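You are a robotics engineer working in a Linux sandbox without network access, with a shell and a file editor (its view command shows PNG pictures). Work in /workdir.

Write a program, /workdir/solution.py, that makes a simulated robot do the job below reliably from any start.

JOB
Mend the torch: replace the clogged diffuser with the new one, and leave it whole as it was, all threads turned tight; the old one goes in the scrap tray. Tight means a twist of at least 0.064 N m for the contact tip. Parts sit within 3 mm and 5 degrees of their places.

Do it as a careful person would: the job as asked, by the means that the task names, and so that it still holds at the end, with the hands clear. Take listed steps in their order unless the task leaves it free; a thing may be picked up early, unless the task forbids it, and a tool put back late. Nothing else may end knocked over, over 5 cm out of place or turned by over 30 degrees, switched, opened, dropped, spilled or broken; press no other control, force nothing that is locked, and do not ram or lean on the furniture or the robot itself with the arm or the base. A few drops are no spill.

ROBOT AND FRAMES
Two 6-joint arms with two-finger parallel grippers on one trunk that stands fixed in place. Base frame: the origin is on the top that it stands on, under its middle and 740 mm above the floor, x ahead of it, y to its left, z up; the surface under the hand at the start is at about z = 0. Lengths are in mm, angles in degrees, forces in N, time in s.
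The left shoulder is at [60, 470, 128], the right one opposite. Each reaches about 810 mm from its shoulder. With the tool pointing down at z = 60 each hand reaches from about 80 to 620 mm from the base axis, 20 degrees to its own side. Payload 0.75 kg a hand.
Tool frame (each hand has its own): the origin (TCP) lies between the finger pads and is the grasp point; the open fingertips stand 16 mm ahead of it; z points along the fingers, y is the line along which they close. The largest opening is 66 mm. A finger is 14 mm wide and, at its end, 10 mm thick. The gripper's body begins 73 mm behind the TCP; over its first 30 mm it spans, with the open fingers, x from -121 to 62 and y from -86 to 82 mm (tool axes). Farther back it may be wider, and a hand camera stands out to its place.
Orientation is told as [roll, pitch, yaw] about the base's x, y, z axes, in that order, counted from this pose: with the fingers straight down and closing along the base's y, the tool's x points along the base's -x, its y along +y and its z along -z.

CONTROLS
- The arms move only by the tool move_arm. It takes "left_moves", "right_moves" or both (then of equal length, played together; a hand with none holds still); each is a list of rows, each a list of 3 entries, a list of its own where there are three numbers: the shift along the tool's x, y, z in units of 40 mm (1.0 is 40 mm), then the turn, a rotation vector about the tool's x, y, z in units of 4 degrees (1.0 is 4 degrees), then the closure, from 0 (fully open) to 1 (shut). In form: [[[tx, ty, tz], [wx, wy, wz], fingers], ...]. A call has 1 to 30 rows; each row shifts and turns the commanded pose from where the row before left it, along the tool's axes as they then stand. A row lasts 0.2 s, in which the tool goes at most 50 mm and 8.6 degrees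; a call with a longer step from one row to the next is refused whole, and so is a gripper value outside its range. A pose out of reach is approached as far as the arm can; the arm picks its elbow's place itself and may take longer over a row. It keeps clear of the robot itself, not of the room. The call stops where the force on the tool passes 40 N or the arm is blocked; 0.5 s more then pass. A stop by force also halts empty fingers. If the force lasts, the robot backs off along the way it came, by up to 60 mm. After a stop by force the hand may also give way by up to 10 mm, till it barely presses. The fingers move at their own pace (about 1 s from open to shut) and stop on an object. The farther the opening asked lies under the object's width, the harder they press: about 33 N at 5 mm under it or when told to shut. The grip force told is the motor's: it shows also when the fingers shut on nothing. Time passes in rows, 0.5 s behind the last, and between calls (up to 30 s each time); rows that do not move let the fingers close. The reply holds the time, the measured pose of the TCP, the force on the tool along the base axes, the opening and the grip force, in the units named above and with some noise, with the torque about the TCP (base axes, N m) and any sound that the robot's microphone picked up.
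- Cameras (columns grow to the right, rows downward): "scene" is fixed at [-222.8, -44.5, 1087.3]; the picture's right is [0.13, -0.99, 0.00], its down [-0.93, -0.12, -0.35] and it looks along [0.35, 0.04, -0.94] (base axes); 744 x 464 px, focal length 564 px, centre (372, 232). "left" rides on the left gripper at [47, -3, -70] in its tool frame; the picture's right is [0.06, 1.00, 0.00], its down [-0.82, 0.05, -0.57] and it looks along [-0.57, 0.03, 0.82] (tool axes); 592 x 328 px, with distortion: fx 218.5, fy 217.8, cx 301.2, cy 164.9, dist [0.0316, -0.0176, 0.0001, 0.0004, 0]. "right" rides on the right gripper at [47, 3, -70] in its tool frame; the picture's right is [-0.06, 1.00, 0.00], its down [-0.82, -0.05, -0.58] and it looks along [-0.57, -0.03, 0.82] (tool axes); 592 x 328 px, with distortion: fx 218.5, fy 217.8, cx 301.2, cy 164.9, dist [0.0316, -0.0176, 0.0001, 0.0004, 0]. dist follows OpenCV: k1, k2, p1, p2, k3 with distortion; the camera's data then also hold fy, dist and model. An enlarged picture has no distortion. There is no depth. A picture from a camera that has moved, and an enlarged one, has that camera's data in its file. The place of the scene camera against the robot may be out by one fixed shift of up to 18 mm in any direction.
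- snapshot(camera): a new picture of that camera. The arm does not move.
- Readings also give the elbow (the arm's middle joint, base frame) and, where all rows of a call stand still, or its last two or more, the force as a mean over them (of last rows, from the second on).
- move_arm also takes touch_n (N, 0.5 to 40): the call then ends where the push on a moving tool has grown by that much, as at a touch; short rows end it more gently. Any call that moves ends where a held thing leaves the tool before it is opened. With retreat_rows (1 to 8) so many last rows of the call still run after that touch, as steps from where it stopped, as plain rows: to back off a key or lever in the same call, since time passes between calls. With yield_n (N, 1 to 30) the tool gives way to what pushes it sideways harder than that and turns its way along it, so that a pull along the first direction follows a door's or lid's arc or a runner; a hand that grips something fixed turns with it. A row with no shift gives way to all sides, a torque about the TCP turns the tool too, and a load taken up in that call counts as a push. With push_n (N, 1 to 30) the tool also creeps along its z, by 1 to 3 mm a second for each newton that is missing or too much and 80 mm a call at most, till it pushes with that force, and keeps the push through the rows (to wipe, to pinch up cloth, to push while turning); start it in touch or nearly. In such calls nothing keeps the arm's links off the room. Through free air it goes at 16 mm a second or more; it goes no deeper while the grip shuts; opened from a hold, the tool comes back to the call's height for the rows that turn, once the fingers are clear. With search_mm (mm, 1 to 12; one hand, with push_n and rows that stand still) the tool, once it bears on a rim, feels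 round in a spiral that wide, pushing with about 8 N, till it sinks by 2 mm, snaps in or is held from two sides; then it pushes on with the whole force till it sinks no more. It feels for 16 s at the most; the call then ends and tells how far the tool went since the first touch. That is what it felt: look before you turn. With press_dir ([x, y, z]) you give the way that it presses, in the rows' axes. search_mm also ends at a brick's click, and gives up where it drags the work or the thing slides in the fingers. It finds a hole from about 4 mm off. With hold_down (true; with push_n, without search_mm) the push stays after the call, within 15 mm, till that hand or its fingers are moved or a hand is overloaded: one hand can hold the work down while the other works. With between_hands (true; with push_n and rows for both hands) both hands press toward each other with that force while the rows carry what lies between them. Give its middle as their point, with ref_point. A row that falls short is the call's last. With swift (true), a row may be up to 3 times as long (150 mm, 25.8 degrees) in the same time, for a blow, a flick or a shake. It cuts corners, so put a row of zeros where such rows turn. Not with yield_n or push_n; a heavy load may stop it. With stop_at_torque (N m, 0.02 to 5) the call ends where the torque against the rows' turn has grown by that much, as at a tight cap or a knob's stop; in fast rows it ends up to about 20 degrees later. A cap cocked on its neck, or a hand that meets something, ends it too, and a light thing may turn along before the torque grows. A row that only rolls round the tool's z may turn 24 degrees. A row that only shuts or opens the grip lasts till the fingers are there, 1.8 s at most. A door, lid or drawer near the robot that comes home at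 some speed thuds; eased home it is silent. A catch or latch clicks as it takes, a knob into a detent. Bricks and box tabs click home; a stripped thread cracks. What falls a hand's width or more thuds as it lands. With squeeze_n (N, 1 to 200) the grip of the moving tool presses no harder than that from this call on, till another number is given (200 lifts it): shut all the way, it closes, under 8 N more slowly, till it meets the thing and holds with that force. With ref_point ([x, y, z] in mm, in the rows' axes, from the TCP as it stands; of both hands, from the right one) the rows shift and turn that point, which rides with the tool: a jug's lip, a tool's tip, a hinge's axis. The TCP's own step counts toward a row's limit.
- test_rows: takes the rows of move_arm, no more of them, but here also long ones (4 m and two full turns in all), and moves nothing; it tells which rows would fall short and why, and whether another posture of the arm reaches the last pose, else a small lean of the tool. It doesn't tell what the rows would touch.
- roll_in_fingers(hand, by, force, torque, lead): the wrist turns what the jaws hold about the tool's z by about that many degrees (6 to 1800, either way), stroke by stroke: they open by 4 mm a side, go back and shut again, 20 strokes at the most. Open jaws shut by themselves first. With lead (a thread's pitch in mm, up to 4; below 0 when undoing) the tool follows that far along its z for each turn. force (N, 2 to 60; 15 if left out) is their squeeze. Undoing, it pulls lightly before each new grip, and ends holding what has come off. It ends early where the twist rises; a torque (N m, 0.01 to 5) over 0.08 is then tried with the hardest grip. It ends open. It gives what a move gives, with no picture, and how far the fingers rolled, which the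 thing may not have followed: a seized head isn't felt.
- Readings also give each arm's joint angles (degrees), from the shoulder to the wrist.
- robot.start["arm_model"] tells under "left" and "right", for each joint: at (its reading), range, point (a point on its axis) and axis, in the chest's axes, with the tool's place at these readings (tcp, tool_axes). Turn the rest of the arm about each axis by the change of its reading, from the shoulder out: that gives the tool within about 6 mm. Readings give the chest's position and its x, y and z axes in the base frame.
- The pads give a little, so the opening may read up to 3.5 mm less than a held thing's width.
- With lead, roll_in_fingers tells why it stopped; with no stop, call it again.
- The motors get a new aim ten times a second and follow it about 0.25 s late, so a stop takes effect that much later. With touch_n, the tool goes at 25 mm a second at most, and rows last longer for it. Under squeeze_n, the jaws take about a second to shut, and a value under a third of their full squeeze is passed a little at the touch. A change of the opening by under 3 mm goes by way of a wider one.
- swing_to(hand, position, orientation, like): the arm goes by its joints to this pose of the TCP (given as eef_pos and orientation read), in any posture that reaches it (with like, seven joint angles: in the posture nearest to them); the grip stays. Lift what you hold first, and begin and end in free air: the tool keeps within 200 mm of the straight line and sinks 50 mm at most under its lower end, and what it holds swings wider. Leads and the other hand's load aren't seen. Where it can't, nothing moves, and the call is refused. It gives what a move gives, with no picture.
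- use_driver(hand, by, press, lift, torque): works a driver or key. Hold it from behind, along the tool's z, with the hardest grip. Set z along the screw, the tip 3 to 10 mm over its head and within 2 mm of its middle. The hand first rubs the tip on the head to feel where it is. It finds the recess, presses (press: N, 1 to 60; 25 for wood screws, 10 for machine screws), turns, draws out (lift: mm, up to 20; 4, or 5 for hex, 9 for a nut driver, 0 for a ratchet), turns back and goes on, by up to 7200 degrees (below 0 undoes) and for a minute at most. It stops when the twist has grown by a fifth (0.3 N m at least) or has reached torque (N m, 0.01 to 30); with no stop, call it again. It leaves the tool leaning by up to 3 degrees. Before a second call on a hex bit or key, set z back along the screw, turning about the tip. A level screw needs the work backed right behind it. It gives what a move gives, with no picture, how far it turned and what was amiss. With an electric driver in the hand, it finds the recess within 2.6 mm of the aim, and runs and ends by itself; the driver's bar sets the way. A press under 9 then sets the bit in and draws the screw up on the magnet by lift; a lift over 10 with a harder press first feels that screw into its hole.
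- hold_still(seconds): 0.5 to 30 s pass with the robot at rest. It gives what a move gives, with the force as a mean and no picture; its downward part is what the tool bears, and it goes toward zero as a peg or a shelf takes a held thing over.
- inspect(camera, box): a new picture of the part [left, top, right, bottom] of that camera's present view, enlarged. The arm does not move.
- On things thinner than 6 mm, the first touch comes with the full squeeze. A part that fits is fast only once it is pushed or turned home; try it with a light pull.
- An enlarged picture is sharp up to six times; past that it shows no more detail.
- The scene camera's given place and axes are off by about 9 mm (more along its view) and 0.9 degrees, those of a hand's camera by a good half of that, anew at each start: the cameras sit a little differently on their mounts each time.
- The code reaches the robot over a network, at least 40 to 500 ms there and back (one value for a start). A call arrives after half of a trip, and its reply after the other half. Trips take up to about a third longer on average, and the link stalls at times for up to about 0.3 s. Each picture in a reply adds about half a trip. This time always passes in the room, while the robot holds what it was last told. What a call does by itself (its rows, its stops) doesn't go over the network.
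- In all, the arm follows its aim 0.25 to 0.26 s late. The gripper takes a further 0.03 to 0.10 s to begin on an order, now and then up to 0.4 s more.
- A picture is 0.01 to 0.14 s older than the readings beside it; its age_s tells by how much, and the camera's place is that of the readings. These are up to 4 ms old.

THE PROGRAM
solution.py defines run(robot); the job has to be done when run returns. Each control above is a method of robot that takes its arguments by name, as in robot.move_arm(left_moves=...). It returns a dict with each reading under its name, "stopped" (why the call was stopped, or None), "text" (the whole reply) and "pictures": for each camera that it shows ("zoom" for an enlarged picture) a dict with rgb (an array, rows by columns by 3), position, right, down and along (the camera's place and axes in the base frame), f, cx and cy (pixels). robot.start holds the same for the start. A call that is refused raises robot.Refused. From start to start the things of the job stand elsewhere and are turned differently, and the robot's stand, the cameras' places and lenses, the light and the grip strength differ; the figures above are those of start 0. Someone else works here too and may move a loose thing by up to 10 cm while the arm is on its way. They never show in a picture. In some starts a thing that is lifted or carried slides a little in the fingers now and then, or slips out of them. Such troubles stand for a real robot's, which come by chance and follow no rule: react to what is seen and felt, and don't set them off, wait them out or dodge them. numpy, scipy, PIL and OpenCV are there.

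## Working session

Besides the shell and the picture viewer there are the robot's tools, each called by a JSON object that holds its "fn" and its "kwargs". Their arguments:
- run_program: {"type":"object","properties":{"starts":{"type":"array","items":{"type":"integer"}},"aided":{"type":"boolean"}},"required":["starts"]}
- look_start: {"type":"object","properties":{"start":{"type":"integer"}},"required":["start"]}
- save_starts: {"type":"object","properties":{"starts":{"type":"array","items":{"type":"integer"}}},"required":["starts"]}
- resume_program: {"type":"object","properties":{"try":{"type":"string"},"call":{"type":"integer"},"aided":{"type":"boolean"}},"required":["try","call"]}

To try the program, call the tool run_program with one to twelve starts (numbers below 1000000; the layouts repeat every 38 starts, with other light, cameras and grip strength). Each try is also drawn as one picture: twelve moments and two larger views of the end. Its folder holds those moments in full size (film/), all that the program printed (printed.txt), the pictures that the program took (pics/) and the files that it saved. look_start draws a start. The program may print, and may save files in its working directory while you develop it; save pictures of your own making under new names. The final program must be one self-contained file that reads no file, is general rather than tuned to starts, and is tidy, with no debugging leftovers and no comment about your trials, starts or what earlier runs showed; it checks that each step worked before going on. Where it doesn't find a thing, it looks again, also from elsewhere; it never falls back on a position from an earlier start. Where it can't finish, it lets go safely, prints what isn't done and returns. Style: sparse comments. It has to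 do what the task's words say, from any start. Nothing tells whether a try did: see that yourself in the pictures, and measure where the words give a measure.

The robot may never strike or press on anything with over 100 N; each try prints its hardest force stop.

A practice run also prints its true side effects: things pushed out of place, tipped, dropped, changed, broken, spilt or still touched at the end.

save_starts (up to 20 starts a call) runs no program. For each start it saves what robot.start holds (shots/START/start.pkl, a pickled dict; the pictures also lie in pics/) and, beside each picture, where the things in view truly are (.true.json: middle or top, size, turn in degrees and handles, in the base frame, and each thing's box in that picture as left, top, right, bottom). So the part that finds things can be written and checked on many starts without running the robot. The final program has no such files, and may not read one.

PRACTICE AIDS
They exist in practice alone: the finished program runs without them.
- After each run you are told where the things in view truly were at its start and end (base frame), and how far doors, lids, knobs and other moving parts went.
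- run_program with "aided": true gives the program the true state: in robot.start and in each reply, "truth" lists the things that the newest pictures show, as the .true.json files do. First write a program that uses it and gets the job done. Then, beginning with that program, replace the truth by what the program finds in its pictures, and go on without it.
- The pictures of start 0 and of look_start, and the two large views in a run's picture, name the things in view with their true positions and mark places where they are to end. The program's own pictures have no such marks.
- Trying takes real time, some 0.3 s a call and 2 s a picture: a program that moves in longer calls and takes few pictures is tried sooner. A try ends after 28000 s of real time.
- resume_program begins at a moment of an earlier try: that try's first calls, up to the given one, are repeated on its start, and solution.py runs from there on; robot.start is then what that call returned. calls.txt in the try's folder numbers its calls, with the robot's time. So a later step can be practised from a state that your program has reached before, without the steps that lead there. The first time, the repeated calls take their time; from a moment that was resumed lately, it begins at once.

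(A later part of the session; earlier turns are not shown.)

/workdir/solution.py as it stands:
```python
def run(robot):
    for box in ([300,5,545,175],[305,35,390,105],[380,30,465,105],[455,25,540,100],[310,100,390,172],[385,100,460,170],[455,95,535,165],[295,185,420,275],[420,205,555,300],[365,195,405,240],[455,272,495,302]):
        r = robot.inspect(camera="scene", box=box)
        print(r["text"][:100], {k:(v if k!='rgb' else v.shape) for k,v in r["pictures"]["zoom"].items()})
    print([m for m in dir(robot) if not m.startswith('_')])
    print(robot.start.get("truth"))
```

View /workdir/pics/z.png

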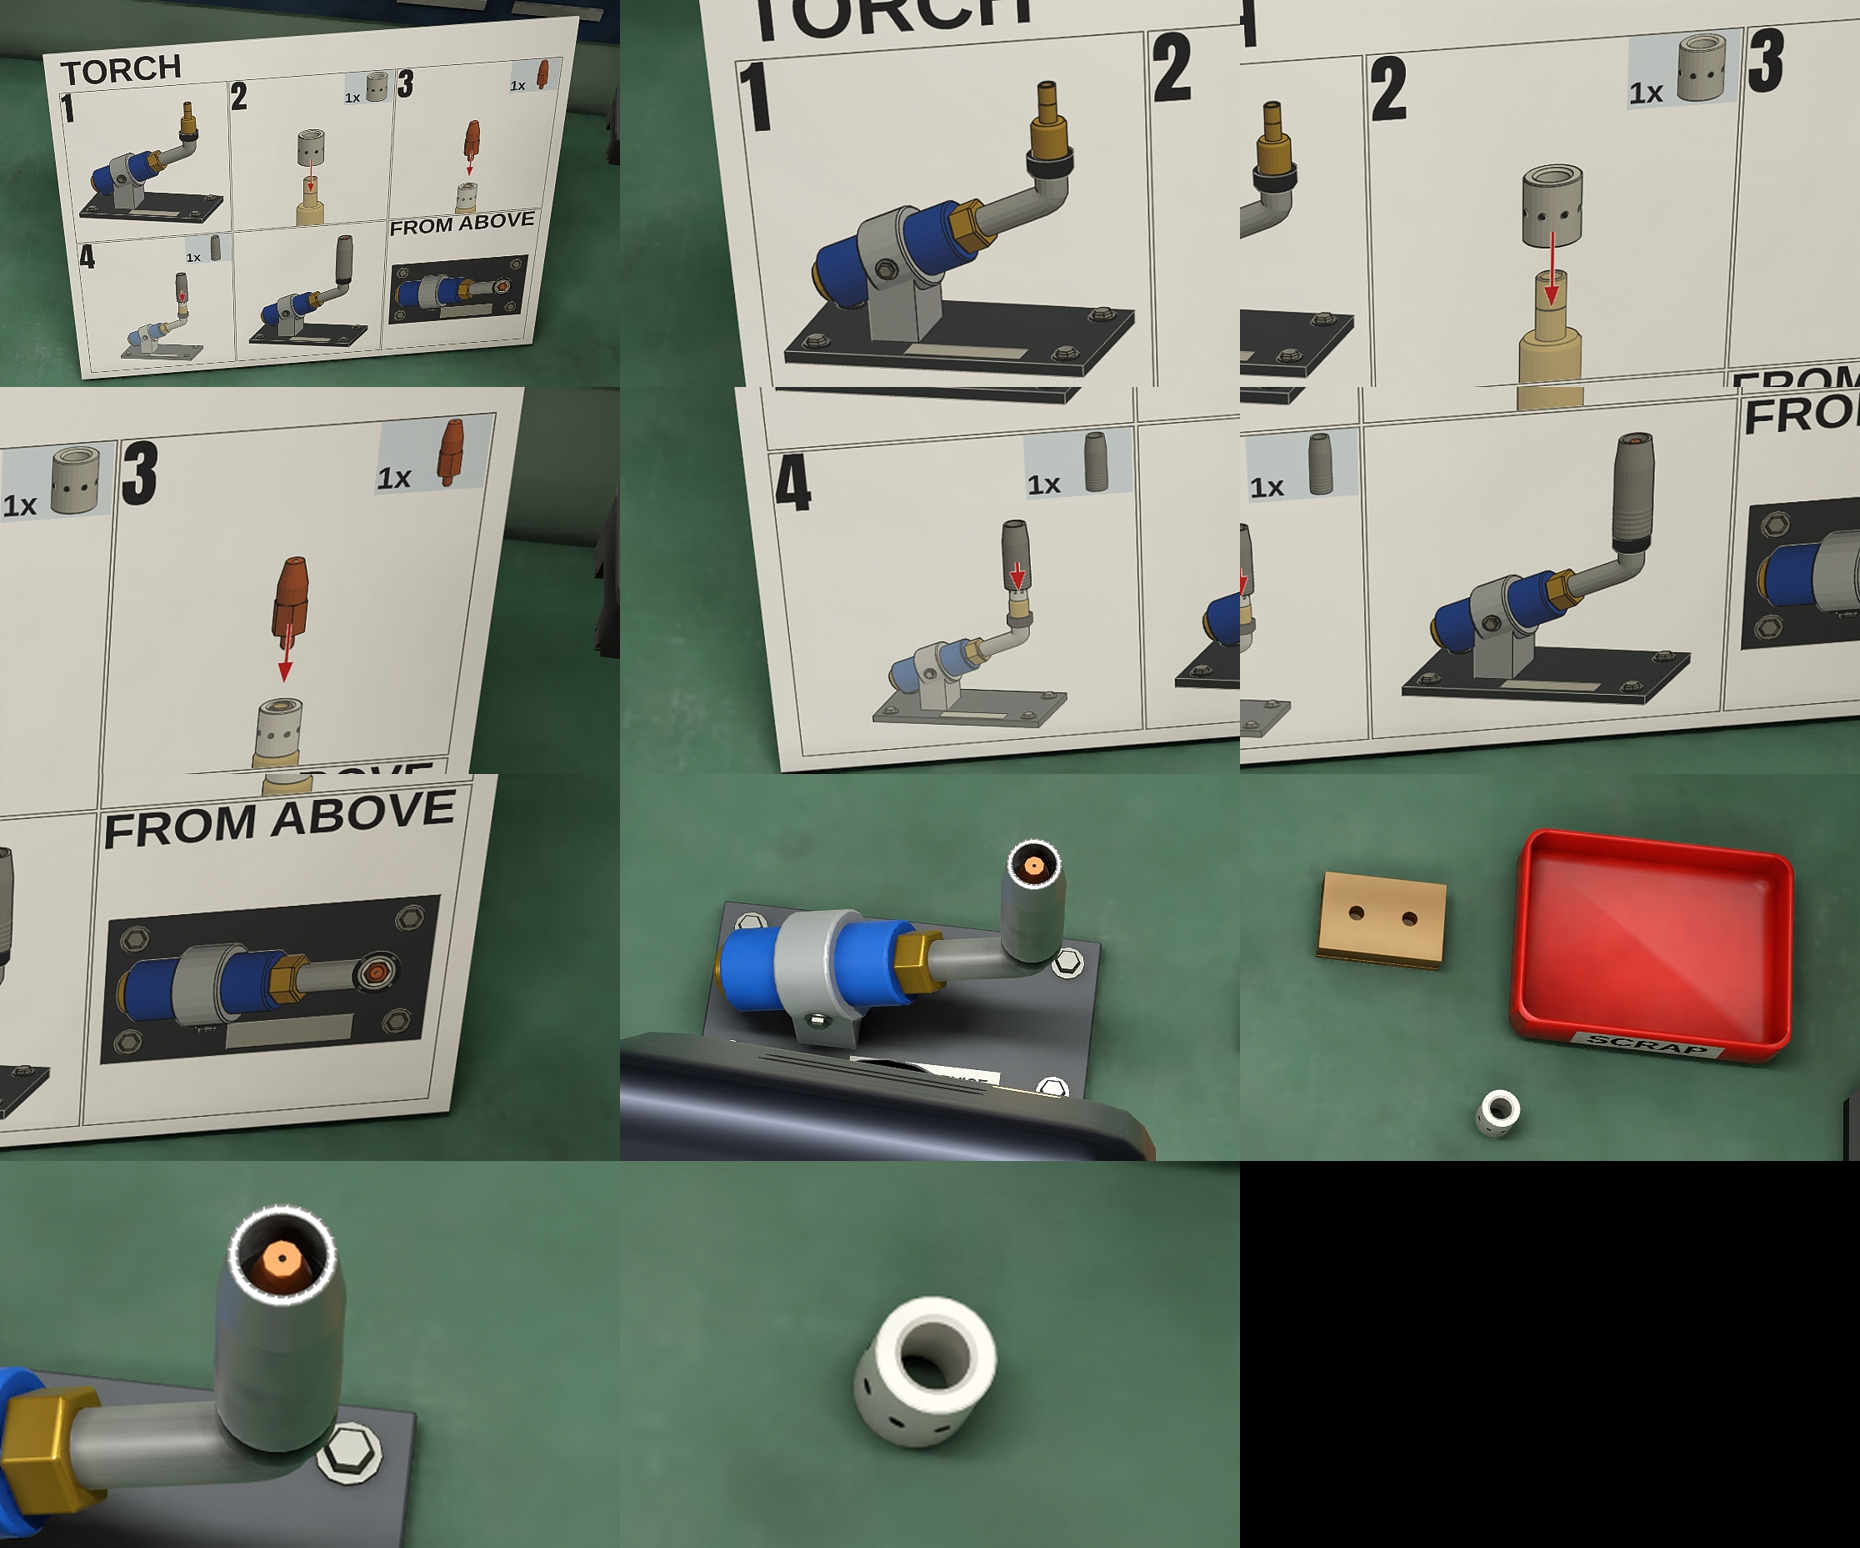

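View /workdir/pics/sheet12.png

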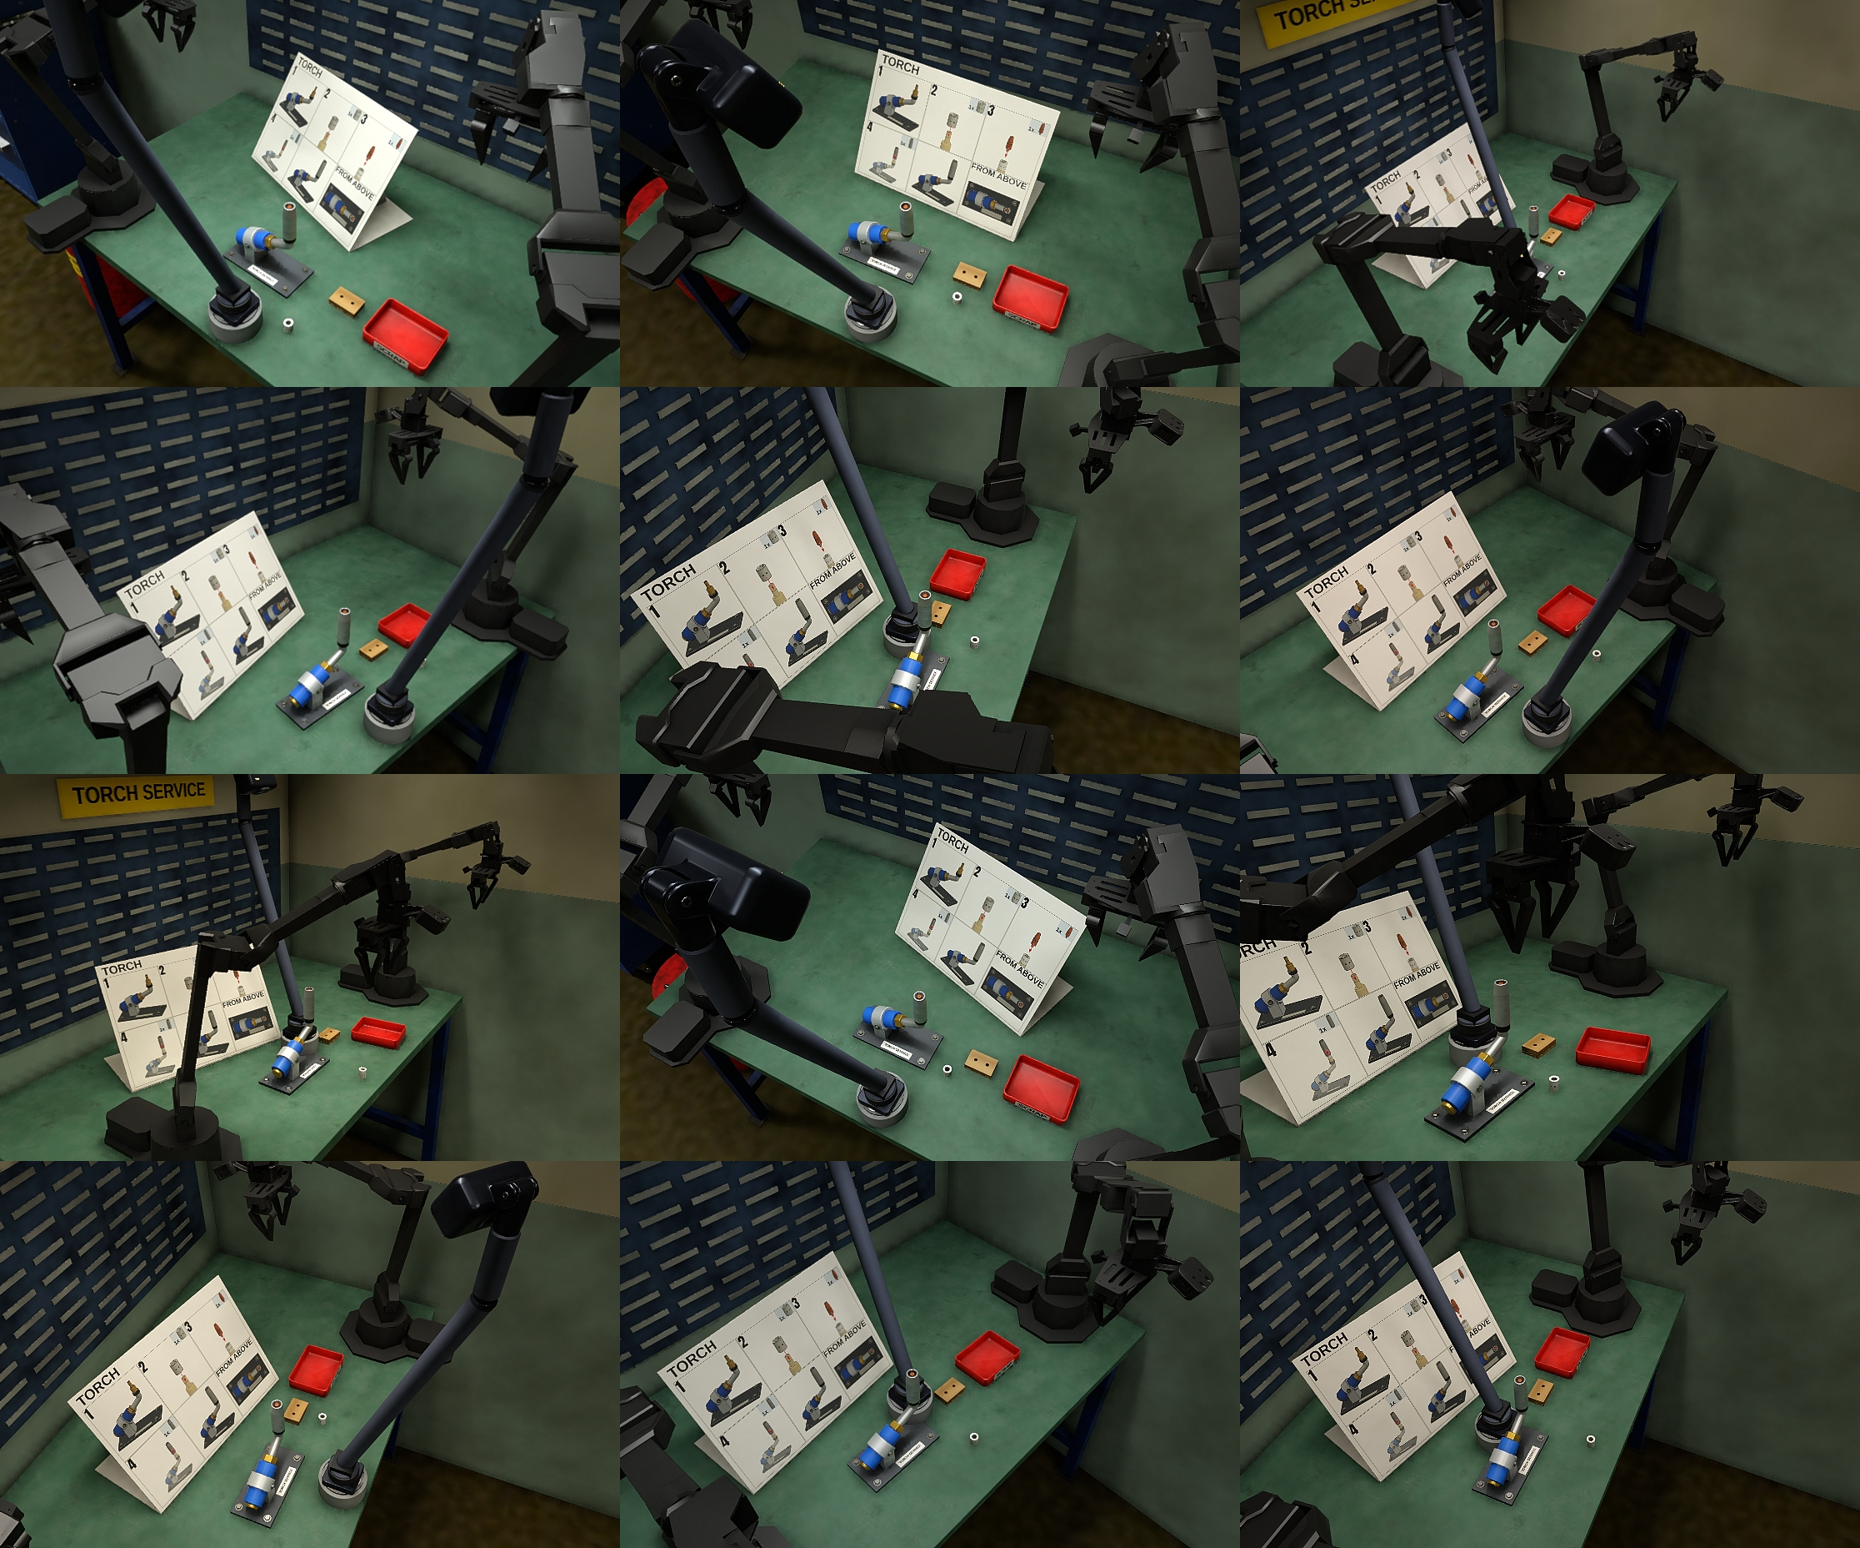

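View /workdir/pics/sheet24.png

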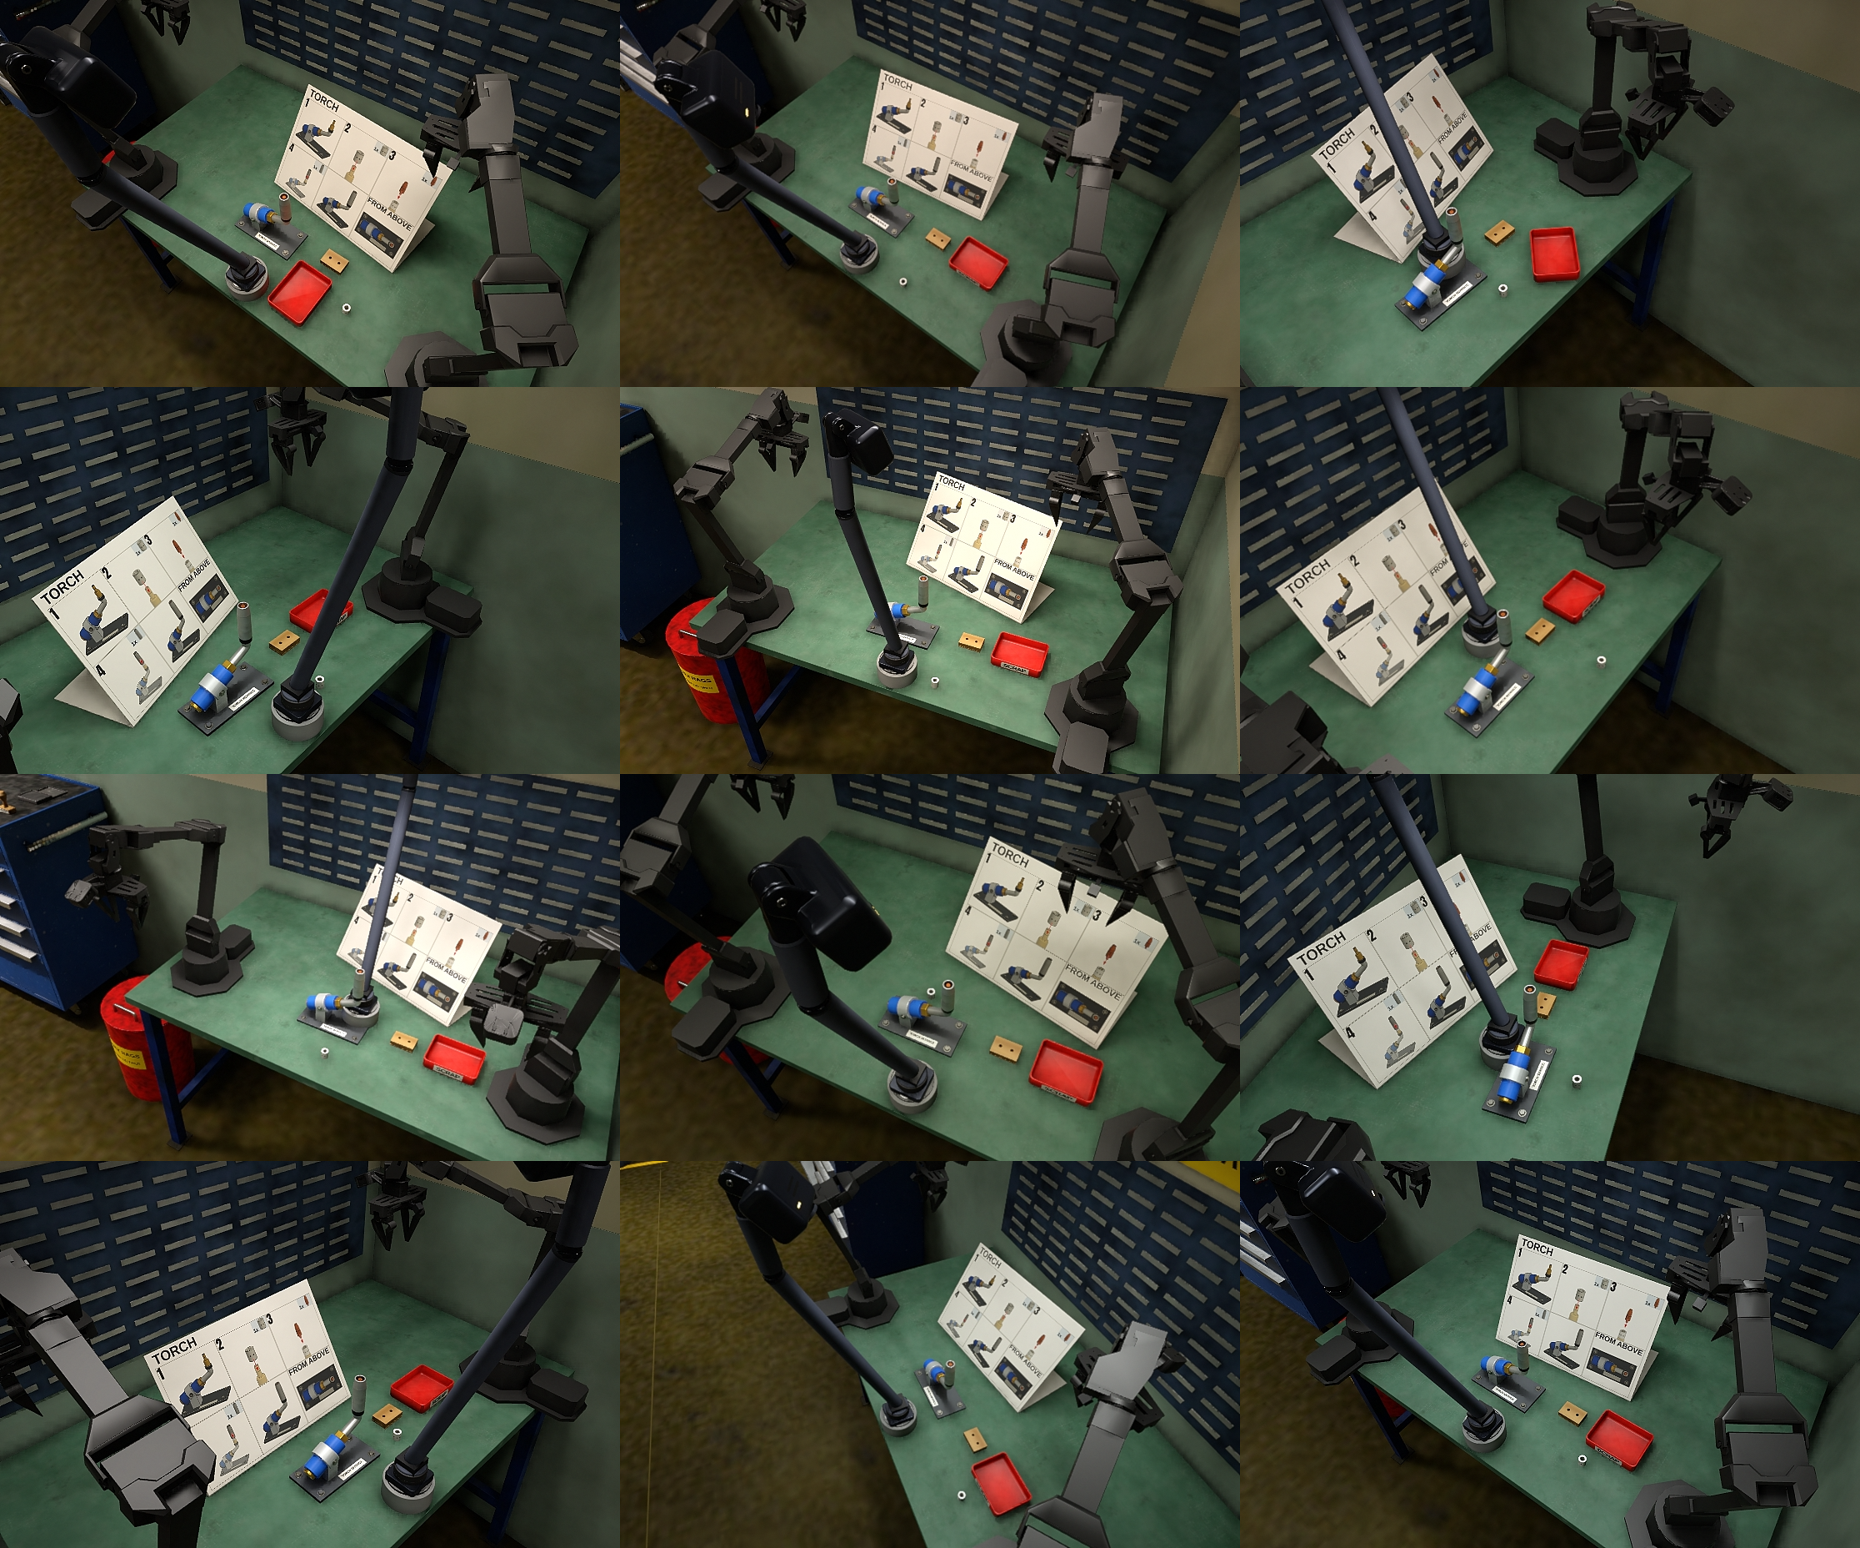

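```bash
cd /workdir; mkdir -p dev; cat > dev/util.py <<'EOF'
import json, pickle, numpy as np, cv2
from PIL import Image
def load_start(s): return pickle.load(open(f'/workdir/shots/{s}/start.pkl','rb'))
def load_pic(path):
    d=json.load(open(path[:-4]+'.json'))
    for k in ('position','right','down','along','dist'):
        if k in d: d[k]=np.array(d[k],float)
    d['rgb']=np.array(Image.open(path).convert('RGB'))
    return d
def proj(p,X):
    X=np.atleast_2d(X)-p['position']
    z=X@p['along']; x=X@p['right']/z; y=X@p['down']/z
    if 'dist' in p:
        k1,k2,p1,p2,k3=p['dist']; r2=x*x+y*y; g=1+k1*r2+k2*r2*r2
        x,y=x*g+2*p1*x*y+p2*(r2+2*x*x), y*g+p1*(r2+2*y*y)+2*p2*x*y
    return np.c_[p['cx']+p['f']*x,p['cy']+p.get('fy',p['f'])*y]
def sheet(ims,cols,out,w=None):
    ims=[np.asarray(Image.open(i).convert('RGB')) if isinstance(i,str) else i for i in ims]
    w=w or ims[0].shape[1]
    ims=[cv2.resize(i,(w,int(round(i.shape[0]*w/i.shape[1]))),interpolation=cv2.INTER_AREA) for i in ims]
    h=max(i.shape[0] for i in ims); rows=(len(ims)+cols-1)//cols
    W=np.zeros((rows*h,cols*w,3),np.uint8)
    for k,i in enumerate(ims): W[(k//cols)*h:(k//cols)*h+i.shape[0],(k%cols)*w:(k%cols+1)*w]=i
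    Image.fromarray(W).save(out)
EOF
python3 - <<'EOF'
import sys; sys.path.insert(0,'dev')
from util import *
ims=[]
for s in (28,30,18,8):
    d=load_start(s); p=d['pictures']['scene']; im=p['rgb'].copy()
    for (x,y,c) in ((0,0,(255,0,0)),(-50,0,(255,255,0))):
        for z in range(0,900,50):
            u=proj(p,[x,y,z])[0]; cv2.circle(im,(int(u[0]),int(u[1])),2,c,-1)
    ims.append(im)
sheet(ims,2,'pics/t.png',620)
for s in range(38):
    d=load_start(s); p=d['pictures']['scene']
    print(s,p['position'],p['f'],d['left_eef_pos'],d['right_eef_pos'],d['pictures']['left']['f'],d['chest position'])
EOF
```

```text
0 [-222.8  -44.5 1087.3] 564.4 [300.6, 469.9, 345.1] [286.3, -305.1, 349.6] 218.5 [0.0, 0.0, 128.0]
1 [-274.6 -443.1  889.8] 511.8 [300.8, 469.9, 344.3] [287.5, -205.0, 349.3] 218.5 [0.1, -0.1, 128.0]
2 [-273.5 -494.9  983.2] 574.3 [300.7, 470.5, 345.4] [320.2, -468.0, 350.1] 218.5 [0.0, -0.1, 127.9]
3 [-319.1 -470.9  838.8] 585.1 [301.1, 470.2, 345.0] [303.2, -288.4, 349.7] 218.5 [0.2, 0.1, 128.1]
4 [-212.5 -493.8  938.8] 486.4 [300.5, 470.3, 324.4] [297.3, -397.3, 350.8] 218.5 [0.1, 0.0, 128.2]
5 [ 684.7 -463.7  808.9] 637.4 [300.0, 389.0, 349.7] [300.9, -470.1, 325.5] 218.5 [0.0, 0.0, 128.0]
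6 [-278.4  505.7  984.8] 637.4 [300.4, 470.5, 345.9] [291.9, -300.5, 350.0] 218.5 [-0.1, -0.1, 128.0]
7 [ 500.4 -618.2  862.8] 546.3 [298.3, 191.4, 348.8] [300.5, -469.5, 325.2] 218.5 [-0.2, 0.0, 128.0]
8 [-632.2  358.4  752.7] 637.4 [301.1, 470.5, 345.0] [325.8, -445.5, 349.9] 218.5 [-0.0, 0.2, 128.1]
9 [-504.4 -449.5  818.6] 616.4 [300.9, 469.7, 346.1] [250.6, -380.3, 350.9] 218.5 [-0.1, -0.1, 128.2]
10 [597.  422.1 921.6] 637.4 [330.6, 438.3, 349.7] [300.9, -470.1, 324.9] 218.5 [-0.0, 0.0, 127.9]
11 [ 484.6  -14.8 1064.4] 575.4 [301.2, 470.4, 344.4] [257.8, -129.3, 348.4] 218.5 [-0.1, -0.2, 128.1]
12 [-371.3 -460.9  811.6] 617.4 [300.4, 469.6, 325.1] [267.2, -322.4, 380.6] 218.5 [0.0, -0.0, 127.7]
13 [-349.1 -299.7  954.7] 608.6 [300.7, 470.6, 325.3] [253.4, -333.8, 379.5] 218.5 [-0.1, 0.2, 128.1]
14 [ 616.4 -908.8  989.9] 637.4 [256.0, 396.9, 350.3] [300.6, -469.5, 324.8] 218.5 [-0.2, 0.2, 128.1]
15 [-399.8  571.5  806.4] 593.2 [300.2, 470.5, 325.1] [257.7, -330.0, 375.3] 218.5 [0.1, -0.0, 128.0]
16 [ 301.9 -649.9  903.2] 637.4 [276.2, 221.7, 349.5] [300.7, -469.7, 325.0] 218.5 [0.1, 0.1, 128.1]
17 [-400.1  442.7  959. ] 637.4 [300.7, 469.8, 345.8] [274.6, -316.3, 350.0] 218.5 [0.1, 0.1, 127.8]
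18 [  687.8 -1020.5   712.6] 637.4 [300.9, 469.7, 345.4] [303.8, -181.1, 349.3] 218.5 [0.0, 0.1, 128.0]
19 [-286.6 -275.2  962.2] 589.0 [301.0, 470.2, 344.9] [288.3, -302.1, 349.9] 218.5 [0.1, 0.1, 127.8]
20 [ 608.8 -633.4  573.5] 637.4 [301.0, 469.6, 343.7] [251.3, -142.5, 349.0] 218.5 [0.1, -0.1, 128.2]
21 [-142.6  539.8  991.6] 637.4 [300.6, 470.4, 324.9] [282.5, -309.3, 376.5] 218.5 [0.0, 0.1, 127.8]
22 [ 532.6 -458.4  974.1] 637.4 [287.3, 207.2, 349.8] [300.6, -469.7, 325.2] 218.5 [-0.0, -0.1, 128.0]
23 [ 386.1 -564.7  976.6] 637.4 [268.0, 321.8, 350.1] [300.7, -469.9, 325.1] 218.5 [-0.1, -0.0, 128.1]
24 [-264.1 -381.   946.3] 490.4 [300.9, 470.2, 345.9] [279.3, -311.8, 350.7] 218.5 [0.0, 0.1, 128.0]
25 [-273.3 -421.8 1000.1] 483.9 [300.9, 470.0, 344.3] [274.5, -380.7, 350.3] 218.5 [-0.1, 0.2, 127.9]
26 [ 661.3 -381.3  959.3] 637.4 [314.4, 276.6, 349.5] [300.4, -470.1, 325.0] 218.5 [-0.0, 0.0, 127.8]
27 [-459.4  514.8  830.3] 637.4 [300.8, 470.6, 345.6] [276.2, -315.0, 350.1] 218.5 [-0.1, -0.0, 128.0]
28 [-791.7 -392.5 1035.8] 637.4 [300.5, 469.7, 325.5] [264.3, -324.7, 373.2] 218.5 [0.0, -0.1, 128.0]
29 [ 587.1 -496.8  947.2] 637.4 [301.8, 185.1, 349.1] [300.6, -470.4, 325.1] 218.5 [-0.4, 0.0, 128.0]
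30 [ 985.6  383.7 1010.5] 637.4 [286.6, 370.0, 350.4] [300.9, -470.4, 325.5] 218.5 [-0.2, 0.2, 128.0]
31 [-324.1 -217.1  972.9] 593.1 [300.7, 470.5, 346.1] [292.4, -199.0, 349.2] 218.5 [0.2, 0.0, 127.9]
32 [ 306.8 -606.7  916.9] 637.4 [299.1, 363.6, 350.1] [300.8, -470.6, 325.1] 218.5 [-0.1, 0.0, 128.1]
33 [-348.8  608.1  835.1] 637.4 [301.1, 470.5, 345.9] [300.5, -291.2, 350.1] 218.5 [0.1, -0.0, 128.2]
34 [-120.4 -504.4  933.8] 444.5 [301.0, 469.8, 346.1] [274.3, -315.6, 349.7] 218.5 [0.0, -0.1, 128.0]
35 [-329.2 -433.6  900.1] 511.7 [300.5, 469.8, 324.7] [246.7, -338.3, 371.3] 218.5 [-0.1, -0.2, 127.7]
36 [ 412.2 -675.2  812.3] 637.4 [301.7, 403.7, 350.2] [300.9, -470.3, 325.4] 218.5 [-0.1, -0.0, 128.1]
37 [ 455.2 -309.1 1062.1] 637.4 [253.0, 140.4, 348.8] [300.3, -469.8, 325.4] 218.5 [-0.1, -0.1, 128.0]
```

View /workdir/pics/t.png

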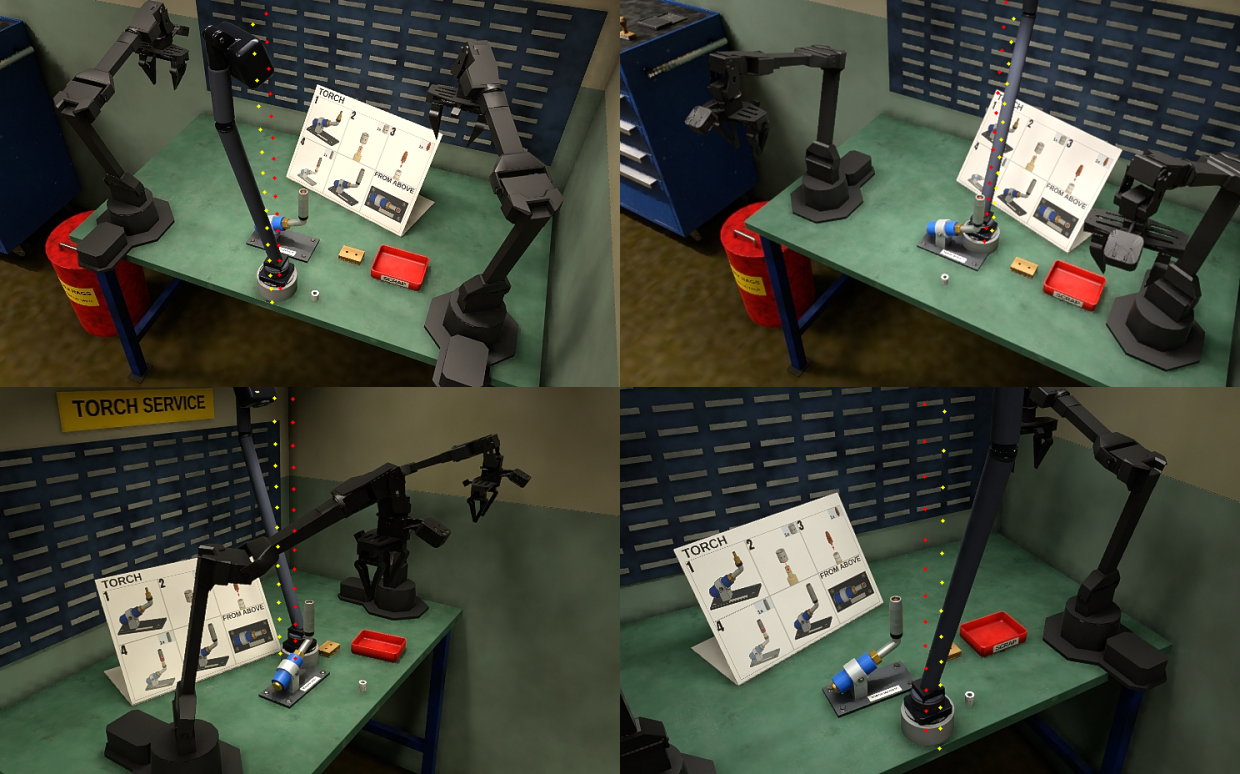

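```bash
cd /workdir; cat > dev/lib0.py <<'EOF'
import numpy as np, math, pickle
from scipy.spatial.transform import Rotation as Rot
np.set_printoptions(precision=2, suppress=True, linewidth=200)
R0 = np.diag([-1., 1., -1.])
def rpy(o): return Rot.from_euler('xyz', o, degrees=True).as_matrix() @ R0
def to_rpy(R): return Rot.from_matrix(R @ R0).as_euler('xyz', degrees=True)
def pose(r, h): return np.array(r[h + '_eef_pos'], float), rpy(r[h + '_orientation'])
def rows_between(p0, R0_, p1, R1, grip, step=30., turn=7., n=None):
    rv = Rot.from_matrix(R0_.T @ R1).as_rotvec()
    if n is None:
        n = max(1, int(math.ceil(max(np.linalg.norm(p1 - p0) / step, np.degrees(np.linalg.norm(rv)) / turn))))
    rows = []; R = R0_
    for i in range(n):
        rows.append([(R.T @ (p1 - p0) / n / 40).tolist(), (np.degrees(rv) / n / 4).tolist(), grip])
        R = R @ Rot.from_rotvec(rv / n).as_matrix()
    return rows
def show(tag, r, h):
    print(tag, 't', r['t'], r[h+'_eef_pos'], r[h+'_orientation'], 'F', r[h+'_contact_force'], 'T', r[h+'_ft_torque'], 'w', r[h+'_grip_width'], r[h+'_grasp_force'], 'q', r[h+'_joint angles'], r['stopped'])
STILL = lambda g, n=1: [[[0,0,0],[0,0,0],g]]*n
EOF
cat dev/lib0.py - > solution.py <<'EOF'
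def run(robot):
    r = robot.start
    T = {t['name']: t for t in r['truth']}
    c = np.array(T['steel gas nozzle']['centre'])
    h = 'right' if T['steel gas nozzle']['yaw'] < 0 else 'left'
    sy = -470 if h == 'right' else 470
    yaw = math.degrees(math.atan2(c[1]-sy, c[0]-60))
    p, R = pose(r, h)
    P = np.array([c[0], c[1], 300.]); RR = rpy([0,0,yaw])
    for hh in ('left','right'):
        s2 = -470 if hh == 'right' else 470
        y2 = math.degrees(math.atan2(c[1]-s2, c[0]-60))
        p2, R2 = pose(r, hh)
        for dy in (0, -45, 45, -90, 90):
            rows = rows_between(p2, R2, P, rpy([0,0,y2+dy]), 0, n=6) + rows_between(P, rpy([0,0,y2+dy]), P-[0,0,150], rpy([0,0,y2+dy]), 0, n=6)
            try:
                t = robot.test_rows(**{hh+'_moves': rows}); print(hh, dy, t['text'])
            except robot.Refused as e: print('refused', e)
    rows = rows_between(p, R, P, RR, 0)
    r = robot.move_arm(**{h+'_moves': rows})
    print(r['text'], r['pictures'].keys(), r.keys())
    print('target', P, yaw)
    for i in range(2):
        r = robot.move_arm(**{h+'_moves': STILL(0,2)}); show('still', r, h)
    for d in ([0,0,-10],[0,0,-10],[0,0,10],[0,0,10],[3,0,0],[3,0,0],[3,0,0],[-3,0,0],[-3,0,0],[-3,0,0],[0,3,0],[0,3,0],[0,3,0],[0,-3,0],[0,-3,0],[0,-3,0]):
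        r = robot.move_arm(**{h+'_moves': rows_between(P, RR, P+d, RR, 0)}); P = P+d; show(str(P), r, h)
EOF
```

```text
(no output)
```

{"fn": "run_program", "kwargs": {"starts": [0,30], "aided": true}}

```text
start 0: the program ran to its end; ended at 18 s after 29 calls; force stops 0; side effects: none; picture: runs/004_start0/film.png
truly, at the start (base frame, mm): new diffuser middle [74.0, -202.0, 11.0], turned 156.0 degrees; contact tip middle [145.0, -10.0, 179.0], turned -90.0 degrees; steel gas nozzle middle [145.0, -10.0, 163.0], turned -90.0 degrees; scrap tray top [165.0, -270.0, 4.0], turned -90.0 degrees; scrap tray middle [165.0, -270.0, 15.0], turned -90.0 degrees; leaflet middle [426.0, -57.0, 133.0], turned -78.0 degrees; tip block middle [165.0, -140.0, 8.0], turned -90.0 degrees
truly, at the end (base frame, mm): new diffuser middle [74.0, -202.0, 11.0], turned 156.0 degrees; contact tip middle [145.0, -10.0, 179.0], turned -90.0 degrees; steel gas nozzle middle [145.0, -10.0, 163.0], turned -90.0 degrees; scrap tray top [165.0, -270.0, 4.0], turned -90.0 degrees; tip block middle [165.0, -140.0, 8.0], turned -90.0 degrees; leaflet middle [426.0, -57.0, 133.0], turned -78.0 degrees; scrap tray middle [165.0, -270.0, 15.0], turned -90.0 degrees
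5.5, -0.1] None
[145. -10. 280.] t 7.5 [146.6, -6.2, 268.8] [-0.6, 1.7, 79.5] F [2.5, 14.4, 7.9] T [-0.16, 0.05, 0.03] w 66.0 0.1 q [79.7, 29.0, 0.0, 40.2, -0.7, 112.6, -0.1] None
[145. -10. 290.] t 8.2 [145.6, -10.4, 287.7] [-0.6, 0.5, 79.5] F [-2.6, -12.0, -7.2] T [0.19, 0.03, -0.02] w 66.0 0.2 q [79.7, 28.8, 0.0, 36.6, -0.7, 115.2, -0.1] None
[145. -10. 300.] t 9.0 [145.6, -10.3, 297.4] [-0.6, 0.5, 79.4] F [-2.5, -12.9, -6.8] T [0.18, 0.02, -0.01] w 66.0 0.0 q [79.7, 31.1, 0.0, 30.4, -0.7, 119.1, -0.1] None
[148. -10. 300.] t 9.7 [145.5, -9.8, 298.4] [-0.6, 0.5, 79.6] F [-2.8, -12.0, -8.1] T [0.2, 0.03, 0.01] w 66.0 0.1 q [79.7, 31.5, 0.0, 29.5, -0.7, 119.6, -0.3] None
[151. -10. 300.] t 10.5 [149.1, -9.3, 298.1] [-0.6, 0.5, 79.6] F [-2.5, -11.4, -7.6] T [0.2, 0.0, 0.01] w 66.0 0.1 q [79.3, 32.1, 0.0, 28.6, -0.7, 119.9, -0.7] None
[154. -10. 300.] t 11.2 [151.2, -8.4, 298.9] [-0.6, 0.5, 79.6] F [-2.8, -12.4, -7.2] T [0.13, 0.0, 0.04] w 66.0 0.1 q [79.0, 33.0, 0.0, 26.8, -0.7, 120.8, -1.0] None
[151. -10. 300.] t 12.0 [151.3, -8.3, 299.0] [-0.6, 0.5, 79.6] F [0.1, 1.4, 1.4] T [-0.11, 0.07, 0.04] w 66.0 0.1 q [79.0, 33.0, 0.0, 26.6, -0.7, 120.9, -1.0] None
[148. -10. 300.] t 12.9 [150.0, -7.1, 293.7] [-0.6, 1.1, 79.6] F [1.8, 10.4, 5.5] T [-0.2, 0.08, 0.05] w 66.0 0.0 q [79.3, 33.1, 0.0, 27.6, -0.7, 120.4, -0.7] None
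[145. -10. 300.] t 13.6 [146.8, -5.5, 290.5] [-0.6, 1.4, 79.6] F [3.3, 13.2, 6.2] T [-0.17, 0.11, 0.01] w 66.0 0.1 q [79.7, 33.2, 0.0, 28.2, -0.7, 120.1, -0.3] None
[145.  -7. 300.] t 14.4 [146.1, -6.6, 298.2] [-0.6, 0.5, 79.6] F [-2.3, -10.2, -6.9] T [0.14, 0.04, 0.03] w 66.0 0.1 q [79.7, 33.3, 0.0, 26.2, -0.7, 121.0, -0.2] None
[145.  -4. 300.] t 15.2 [146.2, -3.9, 298.7] [-0.6, 0.5, 79.5] F [-1.3, -10.1, -6.1] T [0.17, -0.02, 0.01] w 66.0 0.1 q [79.8, 35.4, 0.0, 22.3, -0.7, 122.9, -0.2] None
[145.  -1. 300.] t 16.0 [147.7, 4.7, 298.6] [-0.6, -1.1, 79.5] F [-0.5, -5.7, -6.2] T [1.64, -0.27, 0.04] w 66.0 0.0 q [79.8, 39.1, 0.0, 15.1, -0.7, 124.7, -0.2] None
[145.  -4. 300.] t 16.9 [146.9, 0.8, 288.5] [-0.6, 1.7, 79.5] F [0.8, 10.8, 4.0] T [-0.14, 0.07, 0.0] w 66.0 0.0 q [79.8, 37.8, 0.0, 20.0, -0.7, 123.9, -0.2] None
[145.  -7. 300.] t 17.6 [146.4, -1.7, 288.3] [-0.6, 1.6, 79.6] F [2.4, 13.7, 6.4] T [-0.16, 0.02, 0.03] w 66.0 0.0 q [79.8, 35.0, 0.0, 25.3, -0.7, 121.3, -0.2] None
[145. -10. 300.] t 18.4 [145.9, -5.1, 289.1] [-0.7, 1.7, 79.6] F [2.7, 14.2, 7.4] T [-0.2, 0.03, -0.01] w 66.0 0.1 q [79.8, 33.6, 0.0, 27.8, -0.8, 120.4, -0.2] None

start 30: the program ran to its end; ended at 19 s after 29 calls; force stops 0; side effects: none; picture: runs/004_start30/film.png
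truly, at the start (base frame, mm): new diffuser middle [174.0, -16.0, 11.0], turned 117.0 degrees; steel gas nozzle middle [55.0, 10.0, 163.0], turned 90.0 degrees; scrap tray top [35.0, 270.0, 4.0], turned 90.0 degrees; scrap tray middle [35.0, 270.0, 15.0], turned 90.0 degrees
truly, at the end (base frame, mm): new diffuser middle [174.0, -16.0, 11.0], turned 117.0 degrees; steel gas nozzle middle [55.0, 10.0, 163.0], turned 90.0 degrees; scrap tray top [35.0, 270.0, 4.0], turned 90.0 degrees; tip block middle [35.0, 140.0, 8.0], turned 90.0 degrees; leaflet middle [-235.0, 51.0, 133.0], turned 71.0 degrees; scrap tray middle [35.0, 270.0, 15.0], turned 90.0 degrees
0.2 q [90.9, 27.4, 0.0, 41.3, -0.6, 113.2, 0.1] None
[ 55.  10. 280.] t 8.0 [55.0, 6.2, 266.9] [0.6, 1.8, -90.6] F [-0.8, -13.1, 5.2] T [0.14, -0.02, 0.0] w 65.8 0.1 q [90.9, 26.3, 0.0, 45.0, -0.6, 110.6, 0.0] None
[ 55.  10. 290.] t 8.7 [54.7, 8.9, 285.2] [0.6, 0.6, -90.5] F [0.3, 9.9, -6.5] T [-0.18, 0.0, 0.01] w 65.8 0.0 q [90.9, 26.1, 0.0, 41.6, -0.6, 112.9, 0.1] None
[ 55.  10. 300.] t 9.5 [54.9, 9.1, 295.9] [0.5, 0.6, -90.5] F [-0.8, 11.5, -7.4] T [-0.14, 0.01, 0.01] w 65.8 0.1 q [90.9, 27.8, 0.0, 36.6, -0.6, 116.2, 0.0] None
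[ 58.  10. 300.] t 10.2 [57.8, 9.1, 296.6] [0.5, 0.6, -90.6] F [0.8, 6.3, -3.9] T [-0.15, 0.04, -0.01] w 65.8 0.1 q [90.5, 27.9, 0.0, 36.2, -0.6, 116.5, -0.4] None
[ 61.  10. 300.] t 11.0 [60.4, 8.8, 296.3] [0.5, 0.6, -90.6] F [0.1, -2.1, 2.9] T [0.16, 0.02, 0.01] w 65.8 0.0 q [90.2, 28.0, 0.0, 36.2, -0.6, 116.5, -0.8] None
[ 64.  10. 300.] t 11.8 [62.9, 9.1, 296.7] [0.5, 0.6, -90.6] F [0.1, 5.2, -3.4] T [-0.12, 0.06, 0.0] w 65.8 0.0 q [89.9, 28.0, 0.0, 36.1, -0.6, 116.6, -1.1] None
[ 61.  10. 300.] t 12.5 [62.1, 8.9, 296.3] [0.5, 0.6, -90.6] F [0.2, -4.7, 4.1] T [0.19, 0.03, -0.04] w 65.8 0.0 q [90.0, 28.0, 0.0, 36.1, -0.6, 116.6, -1.0] None
[ 58.  10. 300.] t 13.3 [59.0, 9.1, 296.7] [0.5, 0.6, -90.7] F [-0.2, 11.5, -7.1] T [-0.2, -0.01, 0.01] w 65.8 0.1 q [90.4, 28.0, 0.0, 35.9, -0.6, 116.7, -0.6] None
[ 55.  10. 300.] t 14.0 [55.7, 9.0, 296.8] [0.5, 0.6, -90.6] F [0.5, -2.6, 3.4] T [0.16, 0.03, -0.02] w 65.8 0.1 q [90.8, 28.1, 0.0, 35.8, -0.6, 116.7, -0.2] None
[ 55.  13. 300.] t 14.8 [55.6, 8.9, 288.7] [0.6, 1.7, -90.6] F [0.5, -12.9, 6.6] T [0.25, 0.0, -0.01] w 65.8 0.2 q [90.8, 28.2, 0.0, 37.5, -0.6, 116.1, -0.1] None
[ 55.  16. 300.] t 15.6 [55.7, 11.6, 288.0] [0.6, 1.8, -90.6] F [-1.6, -12.3, 5.6] T [0.18, 0.02, -0.02] w 65.8 0.1 q [90.8, 27.1, 0.0, 39.4, -0.6, 115.3, -0.2] None
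[ 55.  19. 300.] t 16.3 [55.6, 13.8, 288.1] [0.6, 1.7, -90.5] F [-0.3, -13.5, 5.8] T [0.19, 0.0, -0.01] w 65.8 0.1 q [90.8, 26.2, 0.0, 40.9, -0.6, 114.7, -0.1] None
[ 55.  16. 300.] t 17.1 [55.6, 13.7, 289.7] [0.6, 1.4, -90.5] F [1.6, 5.1, -5.4] T [-0.13, 0.02, -0.02] w 65.8 0.0 q [90.8, 26.1, 0.0, 40.6, -0.6, 114.7, 0.0] None
[ 55.  13. 300.] t 17.8 [55.4, 11.9, 295.9] [0.6, 0.6, -90.5] F [1.4, 10.5, -6.5] T [-0.19, 0.0, 0.01] w 65.8 0.0 q [90.8, 26.8, 0.0, 38.3, -0.6, 115.6, 0.0] None
[ 55.  10. 300.] t 18.6 [55.4, 9.3, 295.8] [0.6, 0.6, -90.5] F [0.2, 11.4, -7.4] T [-0.16, 0.0, 0.01] w 65.8 0.1 q [90.8, 27.7, 0.0, 36.7, -0.6, 116.2, 0.0] None
```

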